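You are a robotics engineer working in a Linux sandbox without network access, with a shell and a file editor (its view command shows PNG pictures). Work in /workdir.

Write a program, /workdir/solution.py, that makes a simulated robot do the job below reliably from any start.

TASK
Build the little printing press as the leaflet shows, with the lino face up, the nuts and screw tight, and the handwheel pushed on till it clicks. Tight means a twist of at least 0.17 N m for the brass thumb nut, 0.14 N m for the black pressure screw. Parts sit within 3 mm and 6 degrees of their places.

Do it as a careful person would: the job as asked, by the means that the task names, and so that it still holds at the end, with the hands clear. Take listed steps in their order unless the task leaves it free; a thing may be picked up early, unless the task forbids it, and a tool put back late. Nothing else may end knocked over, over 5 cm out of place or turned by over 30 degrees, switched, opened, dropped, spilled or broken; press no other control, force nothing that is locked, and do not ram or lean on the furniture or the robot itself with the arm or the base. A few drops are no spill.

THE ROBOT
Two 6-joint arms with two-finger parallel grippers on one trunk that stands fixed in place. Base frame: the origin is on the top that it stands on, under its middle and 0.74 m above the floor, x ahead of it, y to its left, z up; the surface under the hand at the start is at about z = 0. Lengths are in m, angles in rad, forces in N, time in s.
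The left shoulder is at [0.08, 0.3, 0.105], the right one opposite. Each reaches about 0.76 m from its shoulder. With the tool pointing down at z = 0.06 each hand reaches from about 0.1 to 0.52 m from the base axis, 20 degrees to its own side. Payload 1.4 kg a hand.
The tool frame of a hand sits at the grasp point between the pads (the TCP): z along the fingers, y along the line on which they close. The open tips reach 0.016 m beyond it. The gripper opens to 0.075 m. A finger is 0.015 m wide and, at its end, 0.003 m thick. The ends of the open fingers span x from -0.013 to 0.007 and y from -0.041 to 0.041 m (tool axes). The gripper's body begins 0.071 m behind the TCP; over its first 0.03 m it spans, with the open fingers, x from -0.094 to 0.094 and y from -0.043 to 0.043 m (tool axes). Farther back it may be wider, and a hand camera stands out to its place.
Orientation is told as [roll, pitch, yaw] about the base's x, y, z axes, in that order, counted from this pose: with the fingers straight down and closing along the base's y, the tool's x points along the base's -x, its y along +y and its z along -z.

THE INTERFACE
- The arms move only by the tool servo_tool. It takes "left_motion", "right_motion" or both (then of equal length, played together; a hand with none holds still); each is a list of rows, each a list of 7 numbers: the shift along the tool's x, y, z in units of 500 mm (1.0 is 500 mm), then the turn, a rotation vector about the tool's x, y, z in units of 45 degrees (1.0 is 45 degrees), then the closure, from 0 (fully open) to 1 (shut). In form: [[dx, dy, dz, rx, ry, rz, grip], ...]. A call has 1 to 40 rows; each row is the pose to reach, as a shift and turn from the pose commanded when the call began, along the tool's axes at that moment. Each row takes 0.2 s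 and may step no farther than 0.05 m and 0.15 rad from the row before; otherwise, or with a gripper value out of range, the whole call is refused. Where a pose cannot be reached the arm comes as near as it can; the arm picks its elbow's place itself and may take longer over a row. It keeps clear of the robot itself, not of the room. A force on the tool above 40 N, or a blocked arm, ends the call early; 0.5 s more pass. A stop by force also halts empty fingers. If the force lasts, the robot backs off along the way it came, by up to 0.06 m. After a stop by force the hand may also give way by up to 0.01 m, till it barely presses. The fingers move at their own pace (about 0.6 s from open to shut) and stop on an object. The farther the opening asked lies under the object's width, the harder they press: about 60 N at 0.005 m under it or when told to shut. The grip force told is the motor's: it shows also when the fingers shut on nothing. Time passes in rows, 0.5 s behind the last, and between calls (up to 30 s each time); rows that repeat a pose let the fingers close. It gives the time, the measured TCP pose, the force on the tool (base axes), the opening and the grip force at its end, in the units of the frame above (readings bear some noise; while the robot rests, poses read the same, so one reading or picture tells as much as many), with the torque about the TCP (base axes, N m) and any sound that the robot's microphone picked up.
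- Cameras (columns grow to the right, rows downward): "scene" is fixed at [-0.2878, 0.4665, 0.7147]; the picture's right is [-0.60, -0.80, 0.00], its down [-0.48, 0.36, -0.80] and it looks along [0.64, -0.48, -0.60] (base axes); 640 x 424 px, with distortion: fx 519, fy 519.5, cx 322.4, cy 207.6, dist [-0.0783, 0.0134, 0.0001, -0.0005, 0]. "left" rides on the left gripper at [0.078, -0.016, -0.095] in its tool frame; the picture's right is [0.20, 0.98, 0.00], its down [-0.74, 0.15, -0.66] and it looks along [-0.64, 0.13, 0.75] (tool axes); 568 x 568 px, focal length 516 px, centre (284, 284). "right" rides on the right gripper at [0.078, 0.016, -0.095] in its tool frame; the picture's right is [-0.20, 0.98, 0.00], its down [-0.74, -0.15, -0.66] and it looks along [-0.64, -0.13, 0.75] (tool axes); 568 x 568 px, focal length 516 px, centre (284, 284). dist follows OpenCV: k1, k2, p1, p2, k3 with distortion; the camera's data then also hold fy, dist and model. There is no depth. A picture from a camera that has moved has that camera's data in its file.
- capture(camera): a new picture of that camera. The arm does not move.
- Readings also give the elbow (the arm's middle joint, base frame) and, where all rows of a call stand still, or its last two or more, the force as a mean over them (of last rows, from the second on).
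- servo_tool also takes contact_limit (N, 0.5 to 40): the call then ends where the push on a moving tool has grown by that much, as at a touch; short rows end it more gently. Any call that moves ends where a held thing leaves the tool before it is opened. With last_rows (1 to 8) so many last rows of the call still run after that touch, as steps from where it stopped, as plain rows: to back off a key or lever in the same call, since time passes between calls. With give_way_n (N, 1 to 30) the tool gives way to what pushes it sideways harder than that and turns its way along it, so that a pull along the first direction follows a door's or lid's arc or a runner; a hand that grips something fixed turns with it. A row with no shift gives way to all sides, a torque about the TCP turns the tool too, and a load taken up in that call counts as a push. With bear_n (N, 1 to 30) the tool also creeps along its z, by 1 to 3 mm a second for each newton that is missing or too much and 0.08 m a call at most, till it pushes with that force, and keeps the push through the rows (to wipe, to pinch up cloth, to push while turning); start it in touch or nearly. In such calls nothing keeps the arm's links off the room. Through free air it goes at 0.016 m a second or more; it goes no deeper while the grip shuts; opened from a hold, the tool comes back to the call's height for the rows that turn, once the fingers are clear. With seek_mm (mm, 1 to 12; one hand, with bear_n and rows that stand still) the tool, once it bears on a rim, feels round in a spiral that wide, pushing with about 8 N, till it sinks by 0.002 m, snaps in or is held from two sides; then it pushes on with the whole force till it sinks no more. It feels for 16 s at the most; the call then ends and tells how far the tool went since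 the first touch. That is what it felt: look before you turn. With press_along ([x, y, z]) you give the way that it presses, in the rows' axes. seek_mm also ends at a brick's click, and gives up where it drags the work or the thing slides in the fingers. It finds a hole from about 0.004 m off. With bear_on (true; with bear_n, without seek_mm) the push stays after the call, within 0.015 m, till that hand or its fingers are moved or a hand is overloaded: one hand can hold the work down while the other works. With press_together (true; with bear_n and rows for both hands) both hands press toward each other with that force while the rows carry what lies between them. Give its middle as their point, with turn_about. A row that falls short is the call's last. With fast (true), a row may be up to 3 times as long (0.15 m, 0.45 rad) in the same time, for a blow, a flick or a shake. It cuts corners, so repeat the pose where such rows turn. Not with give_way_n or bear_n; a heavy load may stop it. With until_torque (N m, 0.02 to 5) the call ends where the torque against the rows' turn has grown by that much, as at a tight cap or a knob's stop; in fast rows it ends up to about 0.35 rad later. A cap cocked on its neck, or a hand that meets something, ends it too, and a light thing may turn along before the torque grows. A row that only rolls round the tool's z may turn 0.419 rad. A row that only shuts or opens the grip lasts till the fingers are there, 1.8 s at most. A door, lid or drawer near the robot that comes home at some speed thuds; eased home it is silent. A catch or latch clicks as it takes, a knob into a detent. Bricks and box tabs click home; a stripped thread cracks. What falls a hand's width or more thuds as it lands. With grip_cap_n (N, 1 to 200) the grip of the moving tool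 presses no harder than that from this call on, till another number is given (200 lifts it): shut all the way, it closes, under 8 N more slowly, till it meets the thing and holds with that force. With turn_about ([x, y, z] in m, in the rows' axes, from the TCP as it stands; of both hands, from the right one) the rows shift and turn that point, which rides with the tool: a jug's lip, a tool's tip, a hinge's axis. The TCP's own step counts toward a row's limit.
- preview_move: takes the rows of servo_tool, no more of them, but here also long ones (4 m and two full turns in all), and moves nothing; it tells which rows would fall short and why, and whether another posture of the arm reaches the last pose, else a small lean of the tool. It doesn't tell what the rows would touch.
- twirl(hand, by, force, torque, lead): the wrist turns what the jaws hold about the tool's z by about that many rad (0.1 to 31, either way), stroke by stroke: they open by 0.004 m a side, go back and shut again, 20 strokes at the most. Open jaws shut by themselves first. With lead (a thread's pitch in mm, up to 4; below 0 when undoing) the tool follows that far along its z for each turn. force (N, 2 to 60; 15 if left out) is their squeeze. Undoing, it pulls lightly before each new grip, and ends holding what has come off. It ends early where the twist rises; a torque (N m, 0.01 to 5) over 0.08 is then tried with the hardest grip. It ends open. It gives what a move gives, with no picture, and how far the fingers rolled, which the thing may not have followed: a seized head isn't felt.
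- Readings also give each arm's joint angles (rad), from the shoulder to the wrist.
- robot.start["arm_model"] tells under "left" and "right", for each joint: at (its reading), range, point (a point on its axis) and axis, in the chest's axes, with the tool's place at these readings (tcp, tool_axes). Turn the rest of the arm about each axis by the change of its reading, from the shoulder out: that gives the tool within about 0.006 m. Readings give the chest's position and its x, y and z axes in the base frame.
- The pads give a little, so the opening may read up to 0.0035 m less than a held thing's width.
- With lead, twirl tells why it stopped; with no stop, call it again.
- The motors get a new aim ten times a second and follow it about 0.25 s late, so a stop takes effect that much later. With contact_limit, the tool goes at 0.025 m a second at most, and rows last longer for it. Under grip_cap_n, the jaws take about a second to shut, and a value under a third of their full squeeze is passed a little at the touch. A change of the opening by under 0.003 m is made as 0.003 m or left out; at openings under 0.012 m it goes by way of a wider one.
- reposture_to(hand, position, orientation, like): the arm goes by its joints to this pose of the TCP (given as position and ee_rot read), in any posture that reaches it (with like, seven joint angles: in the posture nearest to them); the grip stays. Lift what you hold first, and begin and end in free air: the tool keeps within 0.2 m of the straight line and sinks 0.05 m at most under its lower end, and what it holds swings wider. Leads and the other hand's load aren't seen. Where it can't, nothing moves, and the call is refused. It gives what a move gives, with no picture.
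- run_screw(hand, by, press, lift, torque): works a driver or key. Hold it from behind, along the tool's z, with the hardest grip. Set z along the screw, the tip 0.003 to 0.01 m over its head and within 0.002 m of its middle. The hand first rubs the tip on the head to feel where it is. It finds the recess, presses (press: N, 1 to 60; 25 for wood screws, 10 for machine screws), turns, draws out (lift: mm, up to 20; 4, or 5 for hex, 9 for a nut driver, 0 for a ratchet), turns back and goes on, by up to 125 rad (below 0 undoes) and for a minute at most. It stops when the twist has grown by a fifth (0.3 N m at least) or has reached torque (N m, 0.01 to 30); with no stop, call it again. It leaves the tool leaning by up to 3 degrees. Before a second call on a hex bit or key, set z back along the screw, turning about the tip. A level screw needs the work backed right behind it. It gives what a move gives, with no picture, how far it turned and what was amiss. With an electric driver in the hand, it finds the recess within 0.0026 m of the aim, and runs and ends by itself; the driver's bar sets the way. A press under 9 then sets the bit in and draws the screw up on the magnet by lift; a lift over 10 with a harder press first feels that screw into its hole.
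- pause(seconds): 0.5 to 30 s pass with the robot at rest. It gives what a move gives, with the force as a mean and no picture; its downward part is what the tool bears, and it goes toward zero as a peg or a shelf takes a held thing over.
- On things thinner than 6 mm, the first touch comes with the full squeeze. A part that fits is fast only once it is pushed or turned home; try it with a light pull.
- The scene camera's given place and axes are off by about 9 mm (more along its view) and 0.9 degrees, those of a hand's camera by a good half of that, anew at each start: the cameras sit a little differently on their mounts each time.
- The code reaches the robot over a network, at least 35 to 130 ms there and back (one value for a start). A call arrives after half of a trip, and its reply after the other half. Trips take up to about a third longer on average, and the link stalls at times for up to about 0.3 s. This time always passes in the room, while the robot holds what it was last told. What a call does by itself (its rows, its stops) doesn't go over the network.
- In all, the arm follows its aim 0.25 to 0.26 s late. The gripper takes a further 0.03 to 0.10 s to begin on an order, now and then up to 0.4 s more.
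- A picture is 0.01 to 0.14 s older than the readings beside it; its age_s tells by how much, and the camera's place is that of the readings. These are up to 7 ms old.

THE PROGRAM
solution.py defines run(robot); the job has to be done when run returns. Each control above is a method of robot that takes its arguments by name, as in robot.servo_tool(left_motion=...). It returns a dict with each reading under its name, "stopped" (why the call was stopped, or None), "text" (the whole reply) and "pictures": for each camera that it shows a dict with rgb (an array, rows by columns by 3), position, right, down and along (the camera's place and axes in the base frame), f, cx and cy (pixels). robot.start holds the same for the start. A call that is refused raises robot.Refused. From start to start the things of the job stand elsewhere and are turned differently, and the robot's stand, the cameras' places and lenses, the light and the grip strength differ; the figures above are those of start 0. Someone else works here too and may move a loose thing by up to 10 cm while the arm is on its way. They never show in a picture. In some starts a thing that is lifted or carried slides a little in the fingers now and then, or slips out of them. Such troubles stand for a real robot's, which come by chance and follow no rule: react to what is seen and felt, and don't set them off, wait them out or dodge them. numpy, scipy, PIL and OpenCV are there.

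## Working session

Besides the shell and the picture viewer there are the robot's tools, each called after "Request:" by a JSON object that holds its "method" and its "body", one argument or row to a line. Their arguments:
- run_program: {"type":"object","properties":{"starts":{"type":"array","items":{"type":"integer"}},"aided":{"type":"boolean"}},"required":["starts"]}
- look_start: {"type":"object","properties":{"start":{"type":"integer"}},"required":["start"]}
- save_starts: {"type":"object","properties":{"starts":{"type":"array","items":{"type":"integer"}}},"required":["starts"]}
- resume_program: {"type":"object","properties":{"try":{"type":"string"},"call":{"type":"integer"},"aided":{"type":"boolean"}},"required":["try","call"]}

Start 0 reads:
time: 0.0
left_position: [0.3964, 0.2949, 0.1147]
left_ee_rot: [-0.009, 0.009, 0.0]
left_wrist_force: [0.2, -0.8, 0.2]
left_wrist_torque: [0.0, -0.01, -0.01]
left_gripper_width: 0.0751
left_grasp_force: 0.0
left_joint angles: [0.009, 0.431, 0.0, 1.34, 1.379, 1.562, 0.009]
left_elbow: [0.19, 0.299, 0.3448]
right_position: [0.398, -0.2957, 0.1234]
right_ee_rot: [0.007, 0.016, -0.002]
right_wrist_force: [0.1, -0.1, -1.2]
right_wrist_torque: [0.01, -0.03, -0.01]
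right_gripper_width: 0.0751
right_grasp_force: 0.1
right_joint angles: [0.009, 0.447, 0.0, 1.285, 1.426, 1.564, 0.01]
right_elbow: [0.1939, -0.299, 0.343]
chest position: [-0.0001, -0.0, 0.105]
chest axes: [[1.0, 0.0, 0.0], [0.0, 1.0, 0.0], [0.0, 0.0, 1.0]]
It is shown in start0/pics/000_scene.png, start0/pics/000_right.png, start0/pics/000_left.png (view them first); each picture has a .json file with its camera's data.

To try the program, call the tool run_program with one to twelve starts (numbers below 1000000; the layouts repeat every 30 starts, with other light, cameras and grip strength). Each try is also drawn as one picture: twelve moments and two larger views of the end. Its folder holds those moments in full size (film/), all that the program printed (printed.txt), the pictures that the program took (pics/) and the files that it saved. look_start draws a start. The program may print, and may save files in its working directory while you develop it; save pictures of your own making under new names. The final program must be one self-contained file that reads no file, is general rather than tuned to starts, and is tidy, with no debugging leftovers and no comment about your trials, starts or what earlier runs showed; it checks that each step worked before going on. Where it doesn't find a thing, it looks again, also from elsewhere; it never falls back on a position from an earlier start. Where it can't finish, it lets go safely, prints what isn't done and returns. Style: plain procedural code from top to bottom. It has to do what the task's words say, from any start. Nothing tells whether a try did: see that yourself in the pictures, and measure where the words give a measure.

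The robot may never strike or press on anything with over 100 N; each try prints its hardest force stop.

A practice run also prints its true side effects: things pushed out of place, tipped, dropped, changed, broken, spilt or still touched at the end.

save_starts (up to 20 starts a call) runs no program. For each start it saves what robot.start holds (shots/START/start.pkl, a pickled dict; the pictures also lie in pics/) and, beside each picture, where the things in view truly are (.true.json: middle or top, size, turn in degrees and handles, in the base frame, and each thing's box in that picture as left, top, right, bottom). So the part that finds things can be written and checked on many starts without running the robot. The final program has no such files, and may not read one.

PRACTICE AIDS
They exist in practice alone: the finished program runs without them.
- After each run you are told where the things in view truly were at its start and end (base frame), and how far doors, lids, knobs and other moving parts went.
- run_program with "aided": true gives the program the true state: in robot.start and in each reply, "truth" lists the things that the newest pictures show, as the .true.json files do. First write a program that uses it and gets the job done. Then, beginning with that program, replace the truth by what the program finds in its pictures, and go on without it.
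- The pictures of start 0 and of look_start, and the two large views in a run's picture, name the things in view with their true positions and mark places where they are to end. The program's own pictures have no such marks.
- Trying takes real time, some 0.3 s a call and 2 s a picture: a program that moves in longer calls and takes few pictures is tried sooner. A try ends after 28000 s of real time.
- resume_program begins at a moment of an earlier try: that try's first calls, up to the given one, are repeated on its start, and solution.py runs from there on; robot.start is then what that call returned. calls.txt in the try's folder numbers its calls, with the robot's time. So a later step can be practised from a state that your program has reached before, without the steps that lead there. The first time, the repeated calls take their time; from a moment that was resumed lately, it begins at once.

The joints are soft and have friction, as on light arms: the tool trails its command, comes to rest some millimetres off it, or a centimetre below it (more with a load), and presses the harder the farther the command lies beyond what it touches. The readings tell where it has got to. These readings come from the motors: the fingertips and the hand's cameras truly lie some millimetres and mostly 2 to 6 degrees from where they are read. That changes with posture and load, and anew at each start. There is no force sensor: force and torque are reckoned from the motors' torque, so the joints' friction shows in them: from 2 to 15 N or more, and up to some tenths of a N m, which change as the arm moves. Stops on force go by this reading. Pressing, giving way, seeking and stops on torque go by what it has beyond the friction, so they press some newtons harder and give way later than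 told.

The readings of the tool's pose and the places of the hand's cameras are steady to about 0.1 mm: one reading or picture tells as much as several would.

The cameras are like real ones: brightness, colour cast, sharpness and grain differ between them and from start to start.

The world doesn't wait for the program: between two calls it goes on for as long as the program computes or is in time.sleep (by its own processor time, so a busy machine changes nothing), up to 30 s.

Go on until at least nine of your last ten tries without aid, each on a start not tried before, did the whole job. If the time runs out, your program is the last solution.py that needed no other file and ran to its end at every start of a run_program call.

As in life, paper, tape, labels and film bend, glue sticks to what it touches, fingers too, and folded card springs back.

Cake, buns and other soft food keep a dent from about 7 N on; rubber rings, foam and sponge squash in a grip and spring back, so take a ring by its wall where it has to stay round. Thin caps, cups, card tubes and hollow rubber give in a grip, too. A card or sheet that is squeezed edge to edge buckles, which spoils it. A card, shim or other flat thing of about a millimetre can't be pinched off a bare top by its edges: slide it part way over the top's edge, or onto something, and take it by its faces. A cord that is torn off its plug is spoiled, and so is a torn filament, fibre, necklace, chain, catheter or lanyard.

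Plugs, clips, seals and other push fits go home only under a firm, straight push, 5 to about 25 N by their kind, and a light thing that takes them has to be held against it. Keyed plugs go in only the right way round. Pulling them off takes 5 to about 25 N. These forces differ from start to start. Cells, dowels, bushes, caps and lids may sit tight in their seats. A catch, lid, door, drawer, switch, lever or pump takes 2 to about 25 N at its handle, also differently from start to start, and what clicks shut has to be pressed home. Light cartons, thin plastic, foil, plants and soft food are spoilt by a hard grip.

```bash
cd /workdir; ls -laR . | head -50; cat start0/pics/*.json; nproc; free -g; python3 -c "import cv2, numpy, scipy; print(cv2.__version__, numpy.__version__, scipy.__version__)"; pip list 2>/dev/null
```

```text
.:
total 16
drwxr-xr-x  4 agent agent 4096 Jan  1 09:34 .
drwxr-xr-x 22 root  root  4096 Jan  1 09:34 ..
drwxr-xr-x  2 agent agent 4096 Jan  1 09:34 pics
drwxr-xr-x  3 agent agent 4096 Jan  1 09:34 start0

./pics:
total 8
drwxr-xr-x 2 agent agent 4096 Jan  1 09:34 .
drwxr-xr-x 4 agent agent 4096 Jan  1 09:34 ..

./start0:
total 12
drwxr-xr-x 3 agent agent 4096 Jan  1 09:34 .
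drwxr-xr-x 4 agent agent 4096 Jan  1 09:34 ..
drwxr-xr-x 2 agent agent 4096 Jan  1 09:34 pics

./start0/pics:
total 1180
drwxr-xr-x 2 agent agent   4096 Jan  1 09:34 .
drwxr-xr-x 3 agent agent   4096 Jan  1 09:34 ..
-rw-r--r-- 1 agent agent    197 Jan  1  1970 000_left.json
-rw-r--r-- 1 agent agent 440207 Jan  1  1970 000_left.png
-rw-r--r-- 1 agent agent    200 Jan  1  1970 000_right.json
-rw-r--r-- 1 agent agent 323249 Jan  1  1970 000_right.png
-rw-r--r-- 1 agent agent    278 Jan  1  1970 000_scene.json
-rw-r--r-- 1 agent agent 418098 Jan  1  1970 000_scene.png
{"position": [0.3197, 0.279, 0.2102], "right": [-0.2034, 0.9791, -0.0071], "down": [0.7444, 0.1593, 0.6485], "along": [0.636, 0.1266, -0.7613], "f": 516.4, "cx": 284.0, "cy": 284.0, "age_s": 0.108}{"position": [0.3223, -0.2805, 0.2197], "right": [0.2048, 0.9788, 0.0024], "down": [0.7482, -0.1581, 0.6444], "along": [0.6311, -0.1302, -0.7647], "f": 516.4, "cx": 284.0, "cy": 284.0, "age_s": 0.114}{"position": [-0.2878, 0.4665, 0.7147], "right": [-0.6015, -0.7989, 0.0], "down": [-0.483, 0.3637, -0.7965], "along": [0.6363, -0.4791, -0.6046], "f": 519.0, "cx": 322.4, "cy": 207.6, "fy": 519.5, "dist": [-0.0783, 0.0134, 0.0001, -0.0005, 0], "model": "radial", "age_s": 0.107}2
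               total        used        free      shared  buff/cache   available
Mem:               3           0           3           0           0           3
Swap:              0           0           0
4.12.0 2.3.5 1.16.1
```

View /workdir/start0/pics/000_scene.png

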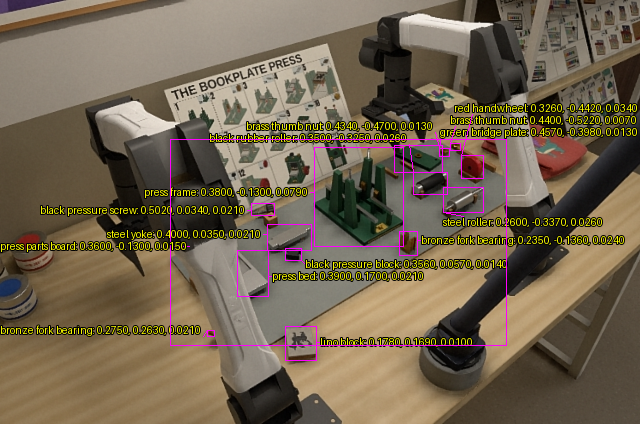

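View /workdir/start0/pics/000_right.png

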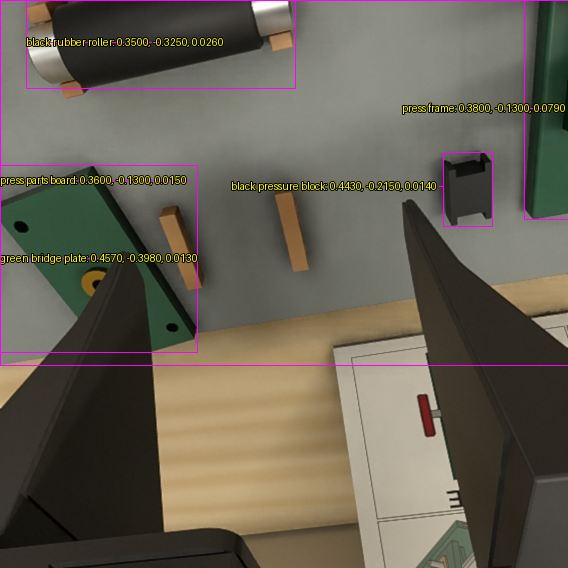

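View /workdir/start0/pics/000_left.png

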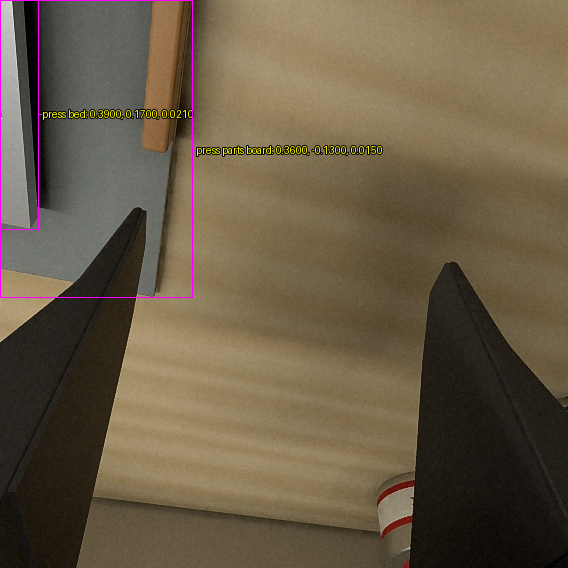

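Request:
{"method": "save_starts", "body": {
  "starts": [0,1,2,3,4,5,6,7,8,9,10,11,12,13,14,15,16,17,18,19]
}}

```text
shots/0: start.pkl, pics/000_scene.true.json, pics/000_right.true.json, pics/000_left.true.json
shots/1: start.pkl, pics/000_scene.true.json, pics/000_right.true.json, pics/000_left.true.json
shots/2: start.pkl, pics/000_scene.true.json, pics/000_right.true.json, pics/000_left.true.json
shots/3: start.pkl, pics/000_scene.true.json, pics/000_right.true.json, pics/000_left.true.json
shots/4: start.pkl, pics/000_scene.true.json, pics/000_right.true.json, pics/000_left.true.json
shots/5: start.pkl, pics/000_scene.true.json, pics/000_right.true.json, pics/000_left.true.json
shots/6: start.pkl, pics/000_scene.true.json, pics/000_right.true.json, pics/000_left.true.json
shots/7: start.pkl, pics/000_scene.true.json, pics/000_right.true.json, pics/000_left.true.json
shots/8: start.pkl, pics/000_scene.true.json, pics/000_right.true.json, pics/000_left.true.json
shots/9: start.pkl, pics/000_scene.true.json, pics/000_right.true.json, pics/000_left.true.json
shots/10: start.pkl, pics/000_scene.true.json, pics/000_right.true.json, pics/000_left.true.json
shots/11: start.pkl, pics/000_scene.true.json, pics/000_right.true.json, pics/000_left.true.json
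shots/12: start.pkl, pics/000_scene.true.json, pics/000_right.true.json, pics/000_left.true.json
shots/13: start.pkl, pics/000_scene.true.json, pics/000_right.true.json, pics/000_left.true.json
shots/14: start.pkl, pics/000_scene.true.json, pics/000_right.true.json, pics/000_left.true.json
shots/15: start.pkl, pics/000_scene.true.json, pics/000_right.true.json, pics/000_left.true.json
shots/16: start.pkl, pics/000_scene.true.json, pics/000_right.true.json, pics/000_left.true.json
shots/17: start.pkl, pics/000_scene.true.json, pics/000_right.true.json, pics/000_left.true.json
shots/18: start.pkl, pics/000_scene.true.json, pics/000_right.true.json, pics/000_left.true.json
shots/19: start.pkl, pics/000_scene.true.json, pics/000_right.true.json, pics/000_left.true.json
```

Request:
{"method": "look_start", "body": {
  "start": 1
}}

```text
time: 0.0
left_position: [0.3955, 0.2954, 0.1206]
left_ee_rot: [-0.009, 0.012, 0.002]
left_wrist_force: [-0.9, -0.1, -0.1]
left_wrist_torque: [-0.03, 0.01, -0.01]
left_gripper_width: 0.075
left_grasp_force: 0.0
left_joint angles: [0.009, 0.433, 0.0, 1.318, 1.403, 1.562, 0.009]
left_elbow: [0.191, 0.299, 0.3451]
right_position: [0.3966, -0.2954, 0.124]
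right_ee_rot: [0.009, 0.017, 0.002]
right_wrist_force: [-0.6, -0.1, -0.6]
right_wrist_torque: [0.04, -0.01, -0.05]
right_gripper_width: 0.075
right_grasp_force: 0.1
right_joint angles: [0.009, 0.445, 0.0, 1.286, 1.428, 1.562, 0.007]
right_elbow: [0.194, -0.2991, 0.343]
chest position: [0.0001, 0.0, 0.105]
chest axes: [[1.0, 0.0, 0.0], [0.0, 1.0, 0.0], [0.0, 0.0, 1.0]]
pictures: runs/002_start1/pics/000_scene.png, runs/002_start1/pics/000_right.png, runs/002_start1/pics/000_left.png
```

```bash
cd /workdir; ls -R shots/0 runs; cat shots/0/pics/000_scene.true.json; python3 -c "
import pickle
d=pickle.load(open('shots/0/start.pkl','rb'))
for k,v in d.items():
    if k=='pictures':
        for c,p in v.items(): print(c,{kk:(vv if kk!='rgb' else vv.shape) for kk,vv in p.items()})
    else: print(k,v)
"
```

```text
runs:
002_start1

runs/002_start1:
pics

runs/002_start1/pics:
000_left.json
000_left.png
000_right.json
000_right.png
000_scene.json
000_scene.png

shots/0:
pics
start.pkl

shots/0/pics:
000_left.json
000_left.png
000_left.true.json
000_right.json
000_right.png
000_right.true.json
000_scene.json
000_scene.png
000_scene.true.json
{"time_s": 0.0, "things": [{"name": "bronze fork bearing", "centre": [0.275, 0.263, 0.021], "size": [0.018, 0.028, 0.036], "yaw": 22.0, "tilt": 34, "foot_top_z": [-0.002, 0.043], "box": [207, 330, 214, 336]}, {"name": "black pressure block", "centre": [0.356, 0.057, 0.014], "size": [0.018, 0.028, 0.016], "yaw": 132.0, "tilt": 0, "foot_top_z": [0.006, 0.022], "box": [285, 248, 301, 260]}, {"name": "bronze fork bearing", "centre": [0.235, -0.136, 0.024], "size": [0.018, 0.028, 0.036], "yaw": 93.0, "tilt": 0, "foot_top_z": [0.006, 0.042], "box": [399, 231, 417, 255]}, {"name": "black pressure block", "centre": [0.443, -0.215, 0.014], "size":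 [0.018, 0.028, 0.016], "yaw": -89.0, "tilt": 0, "foot_top_z": [0.006, 0.022]}, {"name": "steel roller", "centre": [0.26, -0.337, 0.026], "size": [0.028, 0.028, 0.128], "yaw": 151.0, "tilt": 90, "foot_top_z": [0.012, 0.04], "box": [443, 187, 483, 212]}, {"name": "press bed", "centre": [0.39, 0.17, 0.021], "size": [0.058, 0.15, 0.01], "yaw": -90.0, "tilt": 0, "foot_top_z": [0.016, 0.026], "box": [237, 250, 268, 296]}, {"name": "lino block", "centre": [0.178, 0.169, 0.01], "size": [0.044, 0.054, 0.013], "yaw": 61.0, "tilt": 5, "foot_top_z": [0.0, 0.019], "box": [285, 326, 316, 360]}, {"name": "black rubber roller", "centre": [0.35, -0.325, 0.026], "size": [0.028, 0.028, 0.094], "yaw": 171.0, "tilt": 90, "foot_top_z": [0.012, 0.04], "box": [413, 172, 447, 194]}, {"name": "steel yoke", "centre": [0.4, 0.035, 0.021], "size": [0.094, 0.028, 0.01], "yaw": -90.0, "tilt": 0, "foot_top_z": [0.016, 0.026], "box": [267, 224, 311, 250]}, {"name": "green bridge plate", "centre": [0.457, -0.398, 0.013], "size": [0.106, 0.052, 0.014], "yaw": -171.0, "tilt": 0, "foot_top_z": [0.006, 0.02], "box": [394, 145, 442, 172]}, {"name": "brass thumb nut", "centre": [0.44, -0.522, 0.007], "size": [0.022, 0.022, 0.014], "yaw": 90.0, "tilt": 0, "foot_top_z": [0.0, 0.014], "box": [450, 143, 460, 150]}, {"name": "brass thumb nut", "centre": [0.434, -0.47, 0.013], "size": [0.022, 0.022, 0.014], "yaw": 57.0, "tilt": 0, "foot_top_z": [0.006, 0.02], "box": [439, 148, 449, 156]}, {"name": "black pressure screw", "centre": [0.502, 0.034, 0.021], "size": [0.03, 0.03, 0.048], "yaw": 69.0, "tilt": 90, "foot_top_z": [0.006, 0.036], "box": [251, 203, 274, 215]}, {"name": "red handwheel", "centre": [0.326, -0.442, 0.034], "size": [0.056, 0.056, 0.014], "yaw": -180.0, "tilt": 90, "foot_top_z": [0.005, 0.063], "box":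 [461, 155, 483, 178]}, {"name": "press frame", "centre": [0.38, -0.13, 0.079], "size": [0.112, 0.17, 0.146], "yaw": -90.0, "tilt": 0, "foot_top_z": [0.006, 0.152], "box": [314, 147, 403, 246]}, {"name": "press parts board", "centre": [0.36, -0.13, 0.015], "size": [0.76, 0.3, 0.03], "yaw": -90.0, "tilt": 0, "foot_top_z": [0.0, 0.03], "box": [170, 139, 506, 345]}]}stopped None
text time: 0.0
left_position: [0.3964, 0.2949, 0.1147]
left_ee_rot: [-0.009, 0.009, 0.0]
left_wrist_force: [0.2, -0.8, 0.2]
left_wrist_torque: [0.0, -0.01, -0.01]
left_gripper_width: 0.0751
left_grasp_force: 0.0
left_joint angles: [0.009, 0.431, 0.0, 1.34, 1.379, 1.562, 0.009]
left_elbow: [0.19, 0.299, 0.3448]
right_position: [0.398, -0.2957, 0.1234]
right_ee_rot: [0.007, 0.016, -0.002]
right_wrist_force: [0.1, -0.1, -1.2]
right_wrist_torque: [0.01, -0.03, -0.01]
right_gripper_width: 0.0751
right_grasp_force: 0.1
right_joint angles: [0.009, 0.447, 0.0, 1.285, 1.426, 1.564, 0.01]
right_elbow: [0.1939, -0.299, 0.343]
chest position: [-0.0001, -0.0, 0.105]
chest axes: [[1.0, 0.0, 0.0], [0.0, 1.0, 0.0], [0.0, 0.0, 1.0]]
time 0.0
left_position [0.3964, 0.2949, 0.1147]
left_ee_rot [-0.009, 0.009, 0.0]
left_wrist_force [0.2, -0.8, 0.2]
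left_wrist_torque [0.0, -0.01, -0.01]
left_gripper_width 0.0751
left_grasp_force 0.0
left_joint angles [0.009, 0.431, 0.0, 1.34, 1.379, 1.562, 0.009]
left_elbow [0.19, 0.299, 0.3448]
right_position [0.398, -0.2957, 0.1234]
right_ee_rot [0.007, 0.016, -0.002]
right_wrist_force [0.1, -0.1, -1.2]
right_wrist_torque [0.01, -0.03, -0.01]
right_gripper_width 0.0751
right_grasp_force 0.1
right_joint angles [0.009, 0.447, 0.0, 1.285, 1.426, 1.564, 0.01]
right_elbow [0.1939, -0.299, 0.343]
chest position [-0.0001, -0.0, 0.105]
chest axes [[1.0, 0.0, 0.0], [0.0, 1.0, 0.0], [0.0, 0.0, 1.0]]
scene {'position': array([-0.2878,  0.4665,  0.7147]), 'right': array([-0.6015, -0.7989,  0.    ]), 'down': array([-0.483 ,  0.3637, -0.7965]), 'along': array([ 0.6363, -0.4791, -0.6046]), 'f': 519.0, 'cx': 322.4, 'cy': 207.6, 'fy': 519.5, 'dist': array([-0.0783,  0.0134,  0.0001, -0.0005,  0.    ]), 'model': 'radial', 'age_s': 0.107, 'rgb': (424, 640, 3)}
right {'position': array([ 0.3223, -0.2805,  0.2197]), 'right': array([0.2048, 0.9788, 0.0024]), 'down': array([ 0.7482, -0.1581,  0.6444]), 'along': array([ 0.6311, -0.1302, -0.7647]), 'f': 516.4, 'cx': 284.0, 'cy': 284.0, 'age_s': 0.114, 'rgb': (568, 568, 3)}
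left {'position': array([0.3197, 0.279 , 0.2102]), 'right': array([-0.2034,  0.9791, -0.0071]), 'down': array([0.7444, 0.1593, 0.6485]), 'along': array([ 0.636 ,  0.1266, -0.7613]), 'f': 516.4, 'cx': 284.0, 'cy': 284.0, 'age_s': 0.108, 'rgb': (568, 568, 3)}
arm_model {'left': {'at': [0.0096, 0.43179, 0.0, 1.34041, 1.37811, 1.56259, 0.00942], 'range': [[-2.58309, 3.01942], [-1.53589, 2.05949], [0.0, 0.0], [0.03491, 3.05433], [-1.53589, 1.53589], [0.03491, 3.10669], [-2.05949, 2.05949]], 'point': [[0.06, 0.3, -0.0409], [0.08, 0.2998, 0.0], [0.08, 0.2998, 0.0], [0.1905, 0.2987, 0.2398], [0.4425, 0.2963, 0.2496], [0.4814, 0.296, 0.1753], [0.4416, 0.2961, 0.1403]], 'axis': [[0.0, 0.0, -1.0], [0.0096, 1.0, 0.0], [0.0, 0.0, 0.0], [0.0096, 1.0, 0.0], [0.0096, 1.0, 0.0], [0.9999, -0.0096, -0.0086], [0.0087, 0.0082, 0.9999]], 'slides': [False, False, False, False, False, False, False], 'tcp': [0.3964, 0.295, 0.0097], 'tool_axes': [[-1.0, 0.0002, 0.0087], [0.0001, 1.0, -0.0082], [-0.0087, -0.0082, -0.9999]]}, 'right': {'at': [0.00803, 0.44698, 0.0, 1.28439, 1.42558, 1.56416, 0.01012], 'range': [[-2.58309, 3.01942], [-1.53589, 2.05949], [0.0, 0.0], [0.03491, 3.05433], [-1.53589, 1.53589], [0.03491, 3.10669], [-2.05949, 2.05949]], 'point': [[0.06, -0.3, -0.0409], [0.08, -0.2998, 0.0], [0.08, -0.2998, 0.0], [0.1941, -0.2989, 0.2381], [0.4455, -0.2968, 0.2582], [0.4839, -0.2966, 0.1836], [0.4439, -0.2967, 0.1489]], 'axis': [[0.0, 0.0, 1.0], [-0.0081, 1.0, 0.0], [0.0, 0.0, 0.0], [-0.0081, 1.0, 0.0], [-0.0081, 1.0, 0.0], [-0.9999, -0.0081, 0.0152], [-0.0152, 0.0065, -0.9999]], 'slides': [False, False, False, False, False, False, False], 'tcp': [0.3979, -0.2957, 0.0186], 'tool_axes': [[-0.9999, 0.0021, 0.0152], [0.0022, 1.0, 0.0065], [-0.0152, 0.0065, -0.9999]]}}
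```

View /workdir/runs/002_start1/pics/000_scene.png

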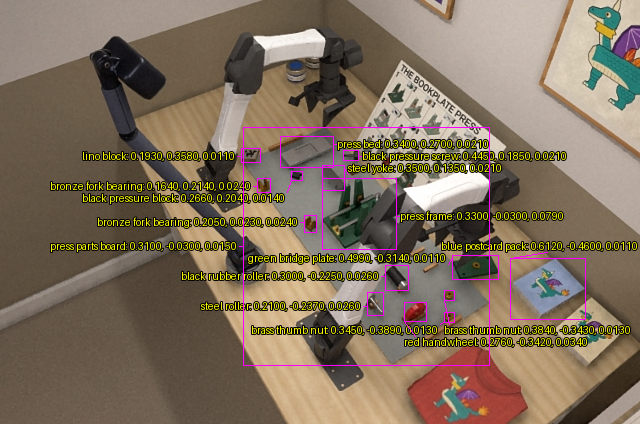

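Request:
{"method": "save_starts", "body": {
  "starts": [20,21,22,23,24,25,26,27,28,29]
}}

```text
shots/20: start.pkl, pics/000_scene.true.json, pics/000_right.true.json, pics/000_left.true.json
shots/21: start.pkl, pics/000_scene.true.json, pics/000_right.true.json, pics/000_left.true.json
shots/22: start.pkl, pics/000_scene.true.json, pics/000_right.true.json, pics/000_left.true.json
shots/23: start.pkl, pics/000_scene.true.json, pics/000_right.true.json, pics/000_left.true.json
shots/24: start.pkl, pics/000_scene.true.json, pics/000_right.true.json, pics/000_left.true.json
shots/25: start.pkl, pics/000_scene.true.json, pics/000_right.true.json, pics/000_left.true.json
shots/26: start.pkl, pics/000_scene.true.json, pics/000_right.true.json, pics/000_left.true.json
shots/27: start.pkl, pics/000_scene.true.json, pics/000_right.true.json, pics/000_left.true.json
shots/28: start.pkl, pics/000_scene.true.json, pics/000_right.true.json, pics/000_left.true.json
shots/29: start.pkl, pics/000_scene.true.json, pics/000_right.true.json, pics/000_left.true.json
```

```bash
cd /workdir; cat > tools_ls.py <<'E'
import json,glob,numpy as np,pickle
for s in range(30):
    T={}
    seen=[]
    for c in ['scene','left','right']:
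        for t in json.load(open(f'shots/{s}/pics/000_{c}.true.json'))['things']:
            k=(t['name'],tuple(t['centre']))
            if k not in seen: seen.append(k); T[k]=t
    fr=[t for t in T.values() if t['name']=='press frame'][0]
    d=pickle.load(open(f'shots/{s}/start.pkl','rb'))
    print('==',s,'frame',fr['centre'],fr['yaw'],'cam',d['pictures']['scene']['position'], d['pictures']['scene']['f'],d['pictures']['scene']['rgb'].shape, 'L',d['left_position'],'R',d['right_position'], d['pictures']['left']['f'],d['pictures']['left']['rgb'].shape)
    for t in sorted(T.values(),key=lambda t:t['name']):
        c=np.array(t['centre']);r=c-np.array(fr['centre'])
        if t['name']!='press frame': print('   %-22s rel %6.3f %6.3f z %.3f yaw %5d tilt %3d'%(t['name'],r[0],r[1],c[2],t['yaw'],t['tilt']), '' if s else t['size'], {k:v for k,v in t.items() if k not in ('name','centre','size','yaw','tilt','foot_top_z','box')} or '')
E
python3 tools_ls.py | head -230
```

```text
== 0 frame [0.38, -0.13, 0.079] -90.0 cam [-0.2878  0.4665  0.7147] 519.0 (424, 640, 3) L [0.3964, 0.2949, 0.1147] R [0.398, -0.2957, 0.1234] 516.4 (568, 568, 3)
   black pressure block   rel -0.024  0.187 z 0.014 yaw   132 tilt   0 [0.018, 0.028, 0.016] 
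   black pressure block   rel  0.063 -0.085 z 0.014 yaw   -89 tilt   0 [0.018, 0.028, 0.016] 
   black pressure screw   rel  0.122  0.164 z 0.021 yaw    69 tilt  90 [0.03, 0.03, 0.048] 
   black rubber roller    rel -0.030 -0.195 z 0.026 yaw   171 tilt  90 [0.028, 0.028, 0.094] 
   brass thumb nut        rel  0.060 -0.392 z 0.007 yaw    90 tilt   0 [0.022, 0.022, 0.014] 
   brass thumb nut        rel  0.054 -0.340 z 0.013 yaw    57 tilt   0 [0.022, 0.022, 0.014] 
   bronze fork bearing    rel -0.105  0.393 z 0.021 yaw    22 tilt  34 [0.018, 0.028, 0.036] 
   bronze fork bearing    rel -0.145 -0.006 z 0.024 yaw    93 tilt   0 [0.018, 0.028, 0.036] 
   green bridge plate     rel  0.077 -0.268 z 0.013 yaw  -171 tilt   0 [0.106, 0.052, 0.014] 
   lino block             rel -0.202  0.299 z 0.010 yaw    61 tilt   5 [0.044, 0.054, 0.013] 
   press bed              rel  0.010  0.300 z 0.021 yaw   -90 tilt   0 [0.058, 0.15, 0.01] 
   press parts board      rel -0.020  0.000 z 0.015 yaw   -90 tilt   0 [0.76, 0.3, 0.03] 
   red handwheel          rel -0.054 -0.312 z 0.034 yaw  -180 tilt  90 [0.056, 0.056, 0.014] 
   steel roller           rel -0.120 -0.207 z 0.026 yaw   151 tilt  90 [0.028, 0.028, 0.128] 
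   steel yoke             rel  0.020  0.165 z 0.021 yaw   -90 tilt   0 [0.094, 0.028, 0.01] 
== 1 frame [0.33, -0.03, 0.079] -90.0 cam [-0.2266 -0.7512  1.15  ] 532.5 (424, 640, 3) L [0.3955, 0.2954, 0.1206] R [0.3966, -0.2954, 0.124] 516.4 (568, 568, 3)
   black pressure block   rel -0.064  0.234 z 0.014 yaw    38 tilt   0  
   black pressure screw   rel  0.115  0.215 z 0.021 yaw   -14 tilt  90  
   black rubber roller    rel -0.030 -0.195 z 0.026 yaw   175 tilt  90  
   blue postcard pack     rel  0.282 -0.430 z 0.011 yaw   -93 tilt   0  
   brass thumb nut        rel  0.054 -0.313 z 0.013 yaw  -105 tilt   0  
   brass thumb nut        rel  0.015 -0.359 z 0.013 yaw   -45 tilt   0  
   bronze fork bearing    rel -0.166  0.244 z 0.024 yaw    88 tilt   0  
   bronze fork bearing    rel -0.125  0.053 z 0.024 yaw  -168 tilt   0  
   green bridge plate     rel  0.169 -0.284 z 0.011 yaw   160 tilt   4  
   lino block             rel -0.137  0.388 z 0.011 yaw   -40 tilt   8  
   press bed              rel  0.010  0.300 z 0.021 yaw   -90 tilt   0  
   press parts board      rel -0.020  0.000 z 0.015 yaw   -90 tilt   0  
   red handwheel          rel -0.054 -0.312 z 0.034 yaw  -180 tilt  90  
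   steel roller           rel -0.120 -0.207 z 0.026 yaw   150 tilt  90  
   steel yoke             rel  0.020  0.165 z 0.021 yaw   -90 tilt   0  
== 2 frame [0.38, -0.03, 0.079] -90.0 cam [0.0753 0.1682 1.0789] 372.8 (424, 640, 3) L [0.3962, 0.2958, 0.121] R [0.3971, -0.296, 0.1245] 516.4 (568, 568, 3)
   black pressure block   rel -0.057  0.242 z 0.014 yaw   -17 tilt   0  
   black pressure block   rel  0.072  0.105 z 0.014 yaw   -96 tilt   0  
   black pressure screw   rel  0.086  0.189 z 0.021 yaw  -169 tilt  90  
   black rubber roller    rel -0.030 -0.195 z 0.026 yaw   170 tilt  90  
   brass thumb nut        rel -0.024 -0.357 z 0.013 yaw   161 tilt   0  
   brass thumb nut        rel  0.145 -0.358 z 0.007 yaw    13 tilt   0  
   bronze fork bearing    rel -0.182  0.121 z 0.018 yaw   169 tilt   0  
   bronze fork bearing    rel -0.125 -0.005 z 0.024 yaw   109 tilt   0  
   green bridge plate     rel  0.052 -0.239 z 0.021 yaw    90 tilt   9  
   lino block             rel -0.181  0.264 z 0.011 yaw   -56 tilt   8  
   press bed              rel  0.010  0.300 z 0.021 yaw   -90 tilt   0  
   press parts board      rel -0.020  0.000 z 0.015 yaw   -90 tilt   0  
   red handwheel          rel -0.054 -0.312 z 0.034 yaw  -180 tilt  90  
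   steel roller           rel -0.120 -0.207 z 0.026 yaw   149 tilt  90  
   steel yoke             rel  0.020  0.165 z 0.021 yaw   -90 tilt   0  
== 3 frame [0.38, -0.08, 0.079] -90.0 cam [-0.3511 -0.6105  1.2615] 532.5 (424, 640, 3) L [0.3967, 0.296, 0.1211] R [0.3981, -0.2952, 0.1242] 516.4 (568, 568, 3)
   black pressure block   rel  0.112  0.290 z 0.014 yaw   -86 tilt   0  
   black pressure screw   rel  0.017  0.366 z 0.030 yaw  -152 tilt   0  
   black rubber roller    rel -0.030 -0.195 z 0.026 yaw   174 tilt  90  
   blue relief ink can    rel  0.182  0.660 z 0.027 yaw   -90 tilt   0  
   brass thumb nut        rel  0.124 -0.390 z 0.010 yaw  -166 tilt  45  
   brass thumb nut        rel  0.128 -0.310 z 0.013 yaw   -70 tilt   0  
   bronze fork bearing    rel -0.229  0.217 z 0.018 yaw   166 tilt   0  
   bronze fork bearing    rel -0.239  0.162 z 0.018 yaw    -5 tilt   0  
   green bridge plate     rel  0.081 -0.224 z 0.023 yaw   165 tilt   0  
   lino block             rel -0.185  0.030 z 0.010 yaw   -89 tilt   9  
   press bed              rel  0.010  0.300 z 0.021 yaw   -90 tilt   0  
   press parts board      rel -0.020  0.000 z 0.015 yaw   -90 tilt   0  
   red handwheel          rel -0.054 -0.312 z 0.034 yaw  -180 tilt  90  
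   steel roller           rel -0.120 -0.207 z 0.026 yaw   158 tilt  90  
   steel yoke             rel  0.020  0.165 z 0.021 yaw   -90 tilt   0  
== 4 frame [0.33, -0.03, 0.079] -90.0 cam [-0.1153 -0.7375  1.1821] 532.5 (424, 640, 3) L [0.3977, 0.2951, 0.1216] R [0.3968, -0.2954, 0.1249] 516.4 (568, 568, 3)
   black pressure block   rel  0.118  0.228 z 0.014 yaw   -23 tilt   0  
   black pressure block   rel  0.094  0.114 z 0.014 yaw   103 tilt   0  
   black pressure screw   rel  0.090  0.165 z 0.030 yaw   -90 tilt   0  
   black rubber roller    rel -0.030 -0.195 z 0.026 yaw   174 tilt  90  
   blue postcard pack     rel  0.282 -0.430 z 0.011 yaw   -93 tilt   0  
   brass thumb nut        rel  0.089 -0.314 z 0.013 yaw   -56 tilt   0  
   brass thumb nut        rel  0.061 -0.368 z 0.013 yaw  -177 tilt   0  
   bronze fork bearing    rel -0.184  0.220 z 0.019 yaw   100 tilt  11  
   bronze fork bearing    rel -0.209  0.140 z 0.018 yaw   121 tilt   0  
   green bridge plate     rel  0.111 -0.162 z 0.018 yaw    95 tilt  15  
   lino block             rel -0.118  0.202 z 0.013 yaw    86 tilt   0  
   press bed              rel  0.010  0.300 z 0.021 yaw   -90 tilt   0  
   red handwheel          rel -0.054 -0.312 z 0.034 yaw  -180 tilt  90  
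   steel roller           rel -0.120 -0.207 z 0.026 yaw   159 tilt  90  
   steel yoke             rel  0.020  0.165 z 0.021 yaw   -90 tilt   0  
== 5 frame [0.38, -0.13, 0.079] -90.0 cam [-0.2804  0.4692  0.7921] 532.5 (424, 640, 3) L [0.3946, 0.2954, 0.1217] R [0.3984, -0.2955, 0.124] 516.4 (568, 568, 3)
   black pressure block   rel -0.050  0.195 z 0.014 yaw   -90 tilt   0  
   black pressure block   rel -0.021  0.091 z 0.014 yaw   159 tilt   0  
   black rubber roller    rel -0.030 -0.195 z 0.026 yaw   174 tilt  90  
   blue relief ink can    rel  0.182  0.660 z 0.027 yaw   -90 tilt   0  
   brass thumb nut        rel  0.100 -0.376 z 0.013 yaw  -174 tilt   0  
   brass thumb nut        rel  0.025 -0.327 z 0.013 yaw    -7 tilt   0  
   bronze fork bearing    rel -0.238  0.178 z 0.018 yaw    67 tilt   0  
   bronze fork bearing    rel -0.160  0.144 z 0.024 yaw    16 tilt   0  
   green bridge plate     rel  0.040 -0.171 z 0.021 yaw    89 tilt  18  
   press bed              rel  0.010  0.300 z 0.021 yaw   -90 tilt   0  
   press leaflet          rel  0.245  0.018 z 0.133 yaw   -90 tilt   0  
   press parts board      rel -0.020  0.000 z 0.015 yaw   -90 tilt   0  
   red handwheel          rel -0.054 -0.312 z 0.034 yaw  -180 tilt  90  
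   steel roller           rel -0.120 -0.207 z 0.026 yaw   152 tilt  90  
   steel yoke             rel  0.020  0.165 z 0.021 yaw   -90 tilt   0  
== 6 frame [0.33, -0.08, 0.079] -90.0 cam [-0.4846 -0.9029  0.8269] 532.5 (424, 640, 3) L [0.396, 0.2957, 0.1206] R [0.3978, -0.2948, 0.1239] 516.4 (568, 568, 3)
   black pressure block   rel  0.126  0.305 z 0.014 yaw   -87 tilt   0  
   black pressure block   rel -0.061  0.113 z 0.014 yaw   -22 tilt   0  
   black pressure screw   rel  0.090  0.233 z 0.021 yaw   151 tilt  90  
   black rubber roller    rel -0.030 -0.195 z 0.026 yaw   175 tilt  90  
   brass thumb nut        rel  0.003 -0.303 z 0.013 yaw    23 tilt   0  
   brass thumb nut        rel  0.076 -0.339 z 0.013 yaw  -167 tilt   0  
   bronze fork bearing    rel -0.072  0.193 z 0.024 yaw  -132 tilt   0  
   bronze fork bearing    rel -0.186  0.354 z 0.020 yaw   115 tilt  22  
   green bridge plate     rel  0.058 -0.209 z 0.023 yaw   -49 tilt   0  
   lino block             rel -0.167  0.281 z 0.013 yaw   144 tilt   0  
   press bed              rel  0.010  0.300 z 0.021 yaw   -90 tilt   0  
   press parts board      rel -0.020  0.000 z 0.015 yaw   -90 tilt   0  
   red handwheel          rel -0.054 -0.312 z 0.034 yaw  -180 tilt  90  
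   steel roller           rel -0.120 -0.207 z 0.026 yaw   155 tilt  90  
   steel yoke             rel  0.020  0.165 z 0.021 yaw   -90 tilt   0  
== 7 frame [0.33, -0.03, 0.079] -90.0 cam [-0.5429 -1.0761  0.4107] 532.5 (424, 640, 3) L [0.3955, 0.2951, 0.1218] R [0.3974, -0.2962, 0.1245] 516.4 (568, 568, 3)
   black pressure block   rel  0.050  0.367 z 0.014 yaw   165 tilt   0  
   black pressure block   rel -0.026  0.100 z 0.014 yaw   124 tilt   0  
   black pressure screw   rel -0.072  0.230 z 0.021 yaw    98 tilt  90  
   black rubber roller    rel -0.030 -0.195 z 0.026 yaw   176 tilt  90  
   blue postcard pack     rel  0.282 -0.430 z 0.011 yaw   -93 tilt   0  
   brass thumb nut        rel  0.125 -0.321 z 0.013 yaw  -178 tilt   0  
   brass thumb nut        rel  0.068 -0.359 z 0.013 yaw    95 tilt   0  
   bronze fork bearing    rel -0.076  0.188 z 0.024 yaw    93 tilt   0  
   bronze fork bearing    rel -0.130  0.087 z 0.024 yaw    19 tilt   0  
   green bridge plate     rel  0.074 -0.118 z 0.013 yaw     8 tilt   0  
   press bed              rel  0.010  0.300 z 0.021 yaw   -90 tilt   0  
   press parts board      rel -0.020  0.000 z 0.015 yaw   -90 tilt   0  
   red handwheel          rel -0.054 -0.312 z 0.034 yaw  -180 tilt  90  
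   steel roller           rel -0.120 -0.207 z 0.026 yaw   156 tilt  90  
   steel yoke             rel  0.020  0.165 z 0.021 yaw   -90 tilt   0  
== 8 frame [0.38, -0.08, 0.079] -90.0 cam [-0.4383 -0.7298  0.9942] 532.5 (424, 640, 3) L [0.3963, 0.2957, 0.1213] R [0.3981, -0.2955, 0.124] 516.4 (568, 568, 3)
   black pressure block   rel  0.072  0.236 z 0.014 yaw   144 tilt   0  
   black pressure block   rel  0.106  0.085 z 0.014 yaw     2 tilt   0  
   black pressure screw   rel -0.034  0.228 z 0.021 yaw   -96 tilt  90  
   black rubber roller    rel -0.030 -0.195 z 0.026 yaw   174 tilt  90  
   brass thumb nut        rel -0.068 -0.348 z 0.013 yaw  -120 tilt   0  
   brass thumb nut        rel  0.095 -0.310 z 0.013 yaw   -90 tilt   0  
   bronze fork bearing    rel -0.139  0.356 z 0.024 yaw    77 tilt   0  
   bronze fork bearing    rel -0.165 -0.013 z 0.024 yaw   171 tilt   0  
   green bridge plate     rel  0.104 -0.228 z 0.020 yaw    40 tilt  14  
   lino block             rel -0.197  0.130 z 0.010 yaw    93 tilt   7  
   press bed              rel  0.010  0.300 z 0.021 yaw   -90 tilt   0  
   press parts board      rel -0.020  0.000 z 0.015 yaw   -90 tilt   0  
   red handwheel          rel -0.054 -0.312 z 0.034 yaw  -180 tilt  90  
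   steel roller           rel -0.120 -0.207 z 0.026 yaw   148 tilt  90  
   steel yoke             rel  0.020  0.165 z 0.021 yaw   -90 tilt   0  Traceback (most recent call last):
  File "/workdir/tools_ls.py", line 9, in <module>
    fr=[t for t in T.values() if t['name']=='press frame'][0]
       ~~~~~~~~~~~~~~~~~~~~~~~~~~~~~~~~~~~~~~~~~~~~~~~~~~~^^^
IndexError: list index out of range
```

```bash
cd /workdir; python3 -c "
import cv2,numpy as np
for g in range(5):
    ims=[cv2.resize(cv2.imread(f'shots/{s}/pics/000_scene.png'),(640,424)) for s in range(g*6,g*6+6)]
    cv2.imwrite(f'pics/sc{g}.png',np.vstack([np.hstack(ims[:3]),np.hstack(ims[3:])]))
"
```

```text
(no output)
```

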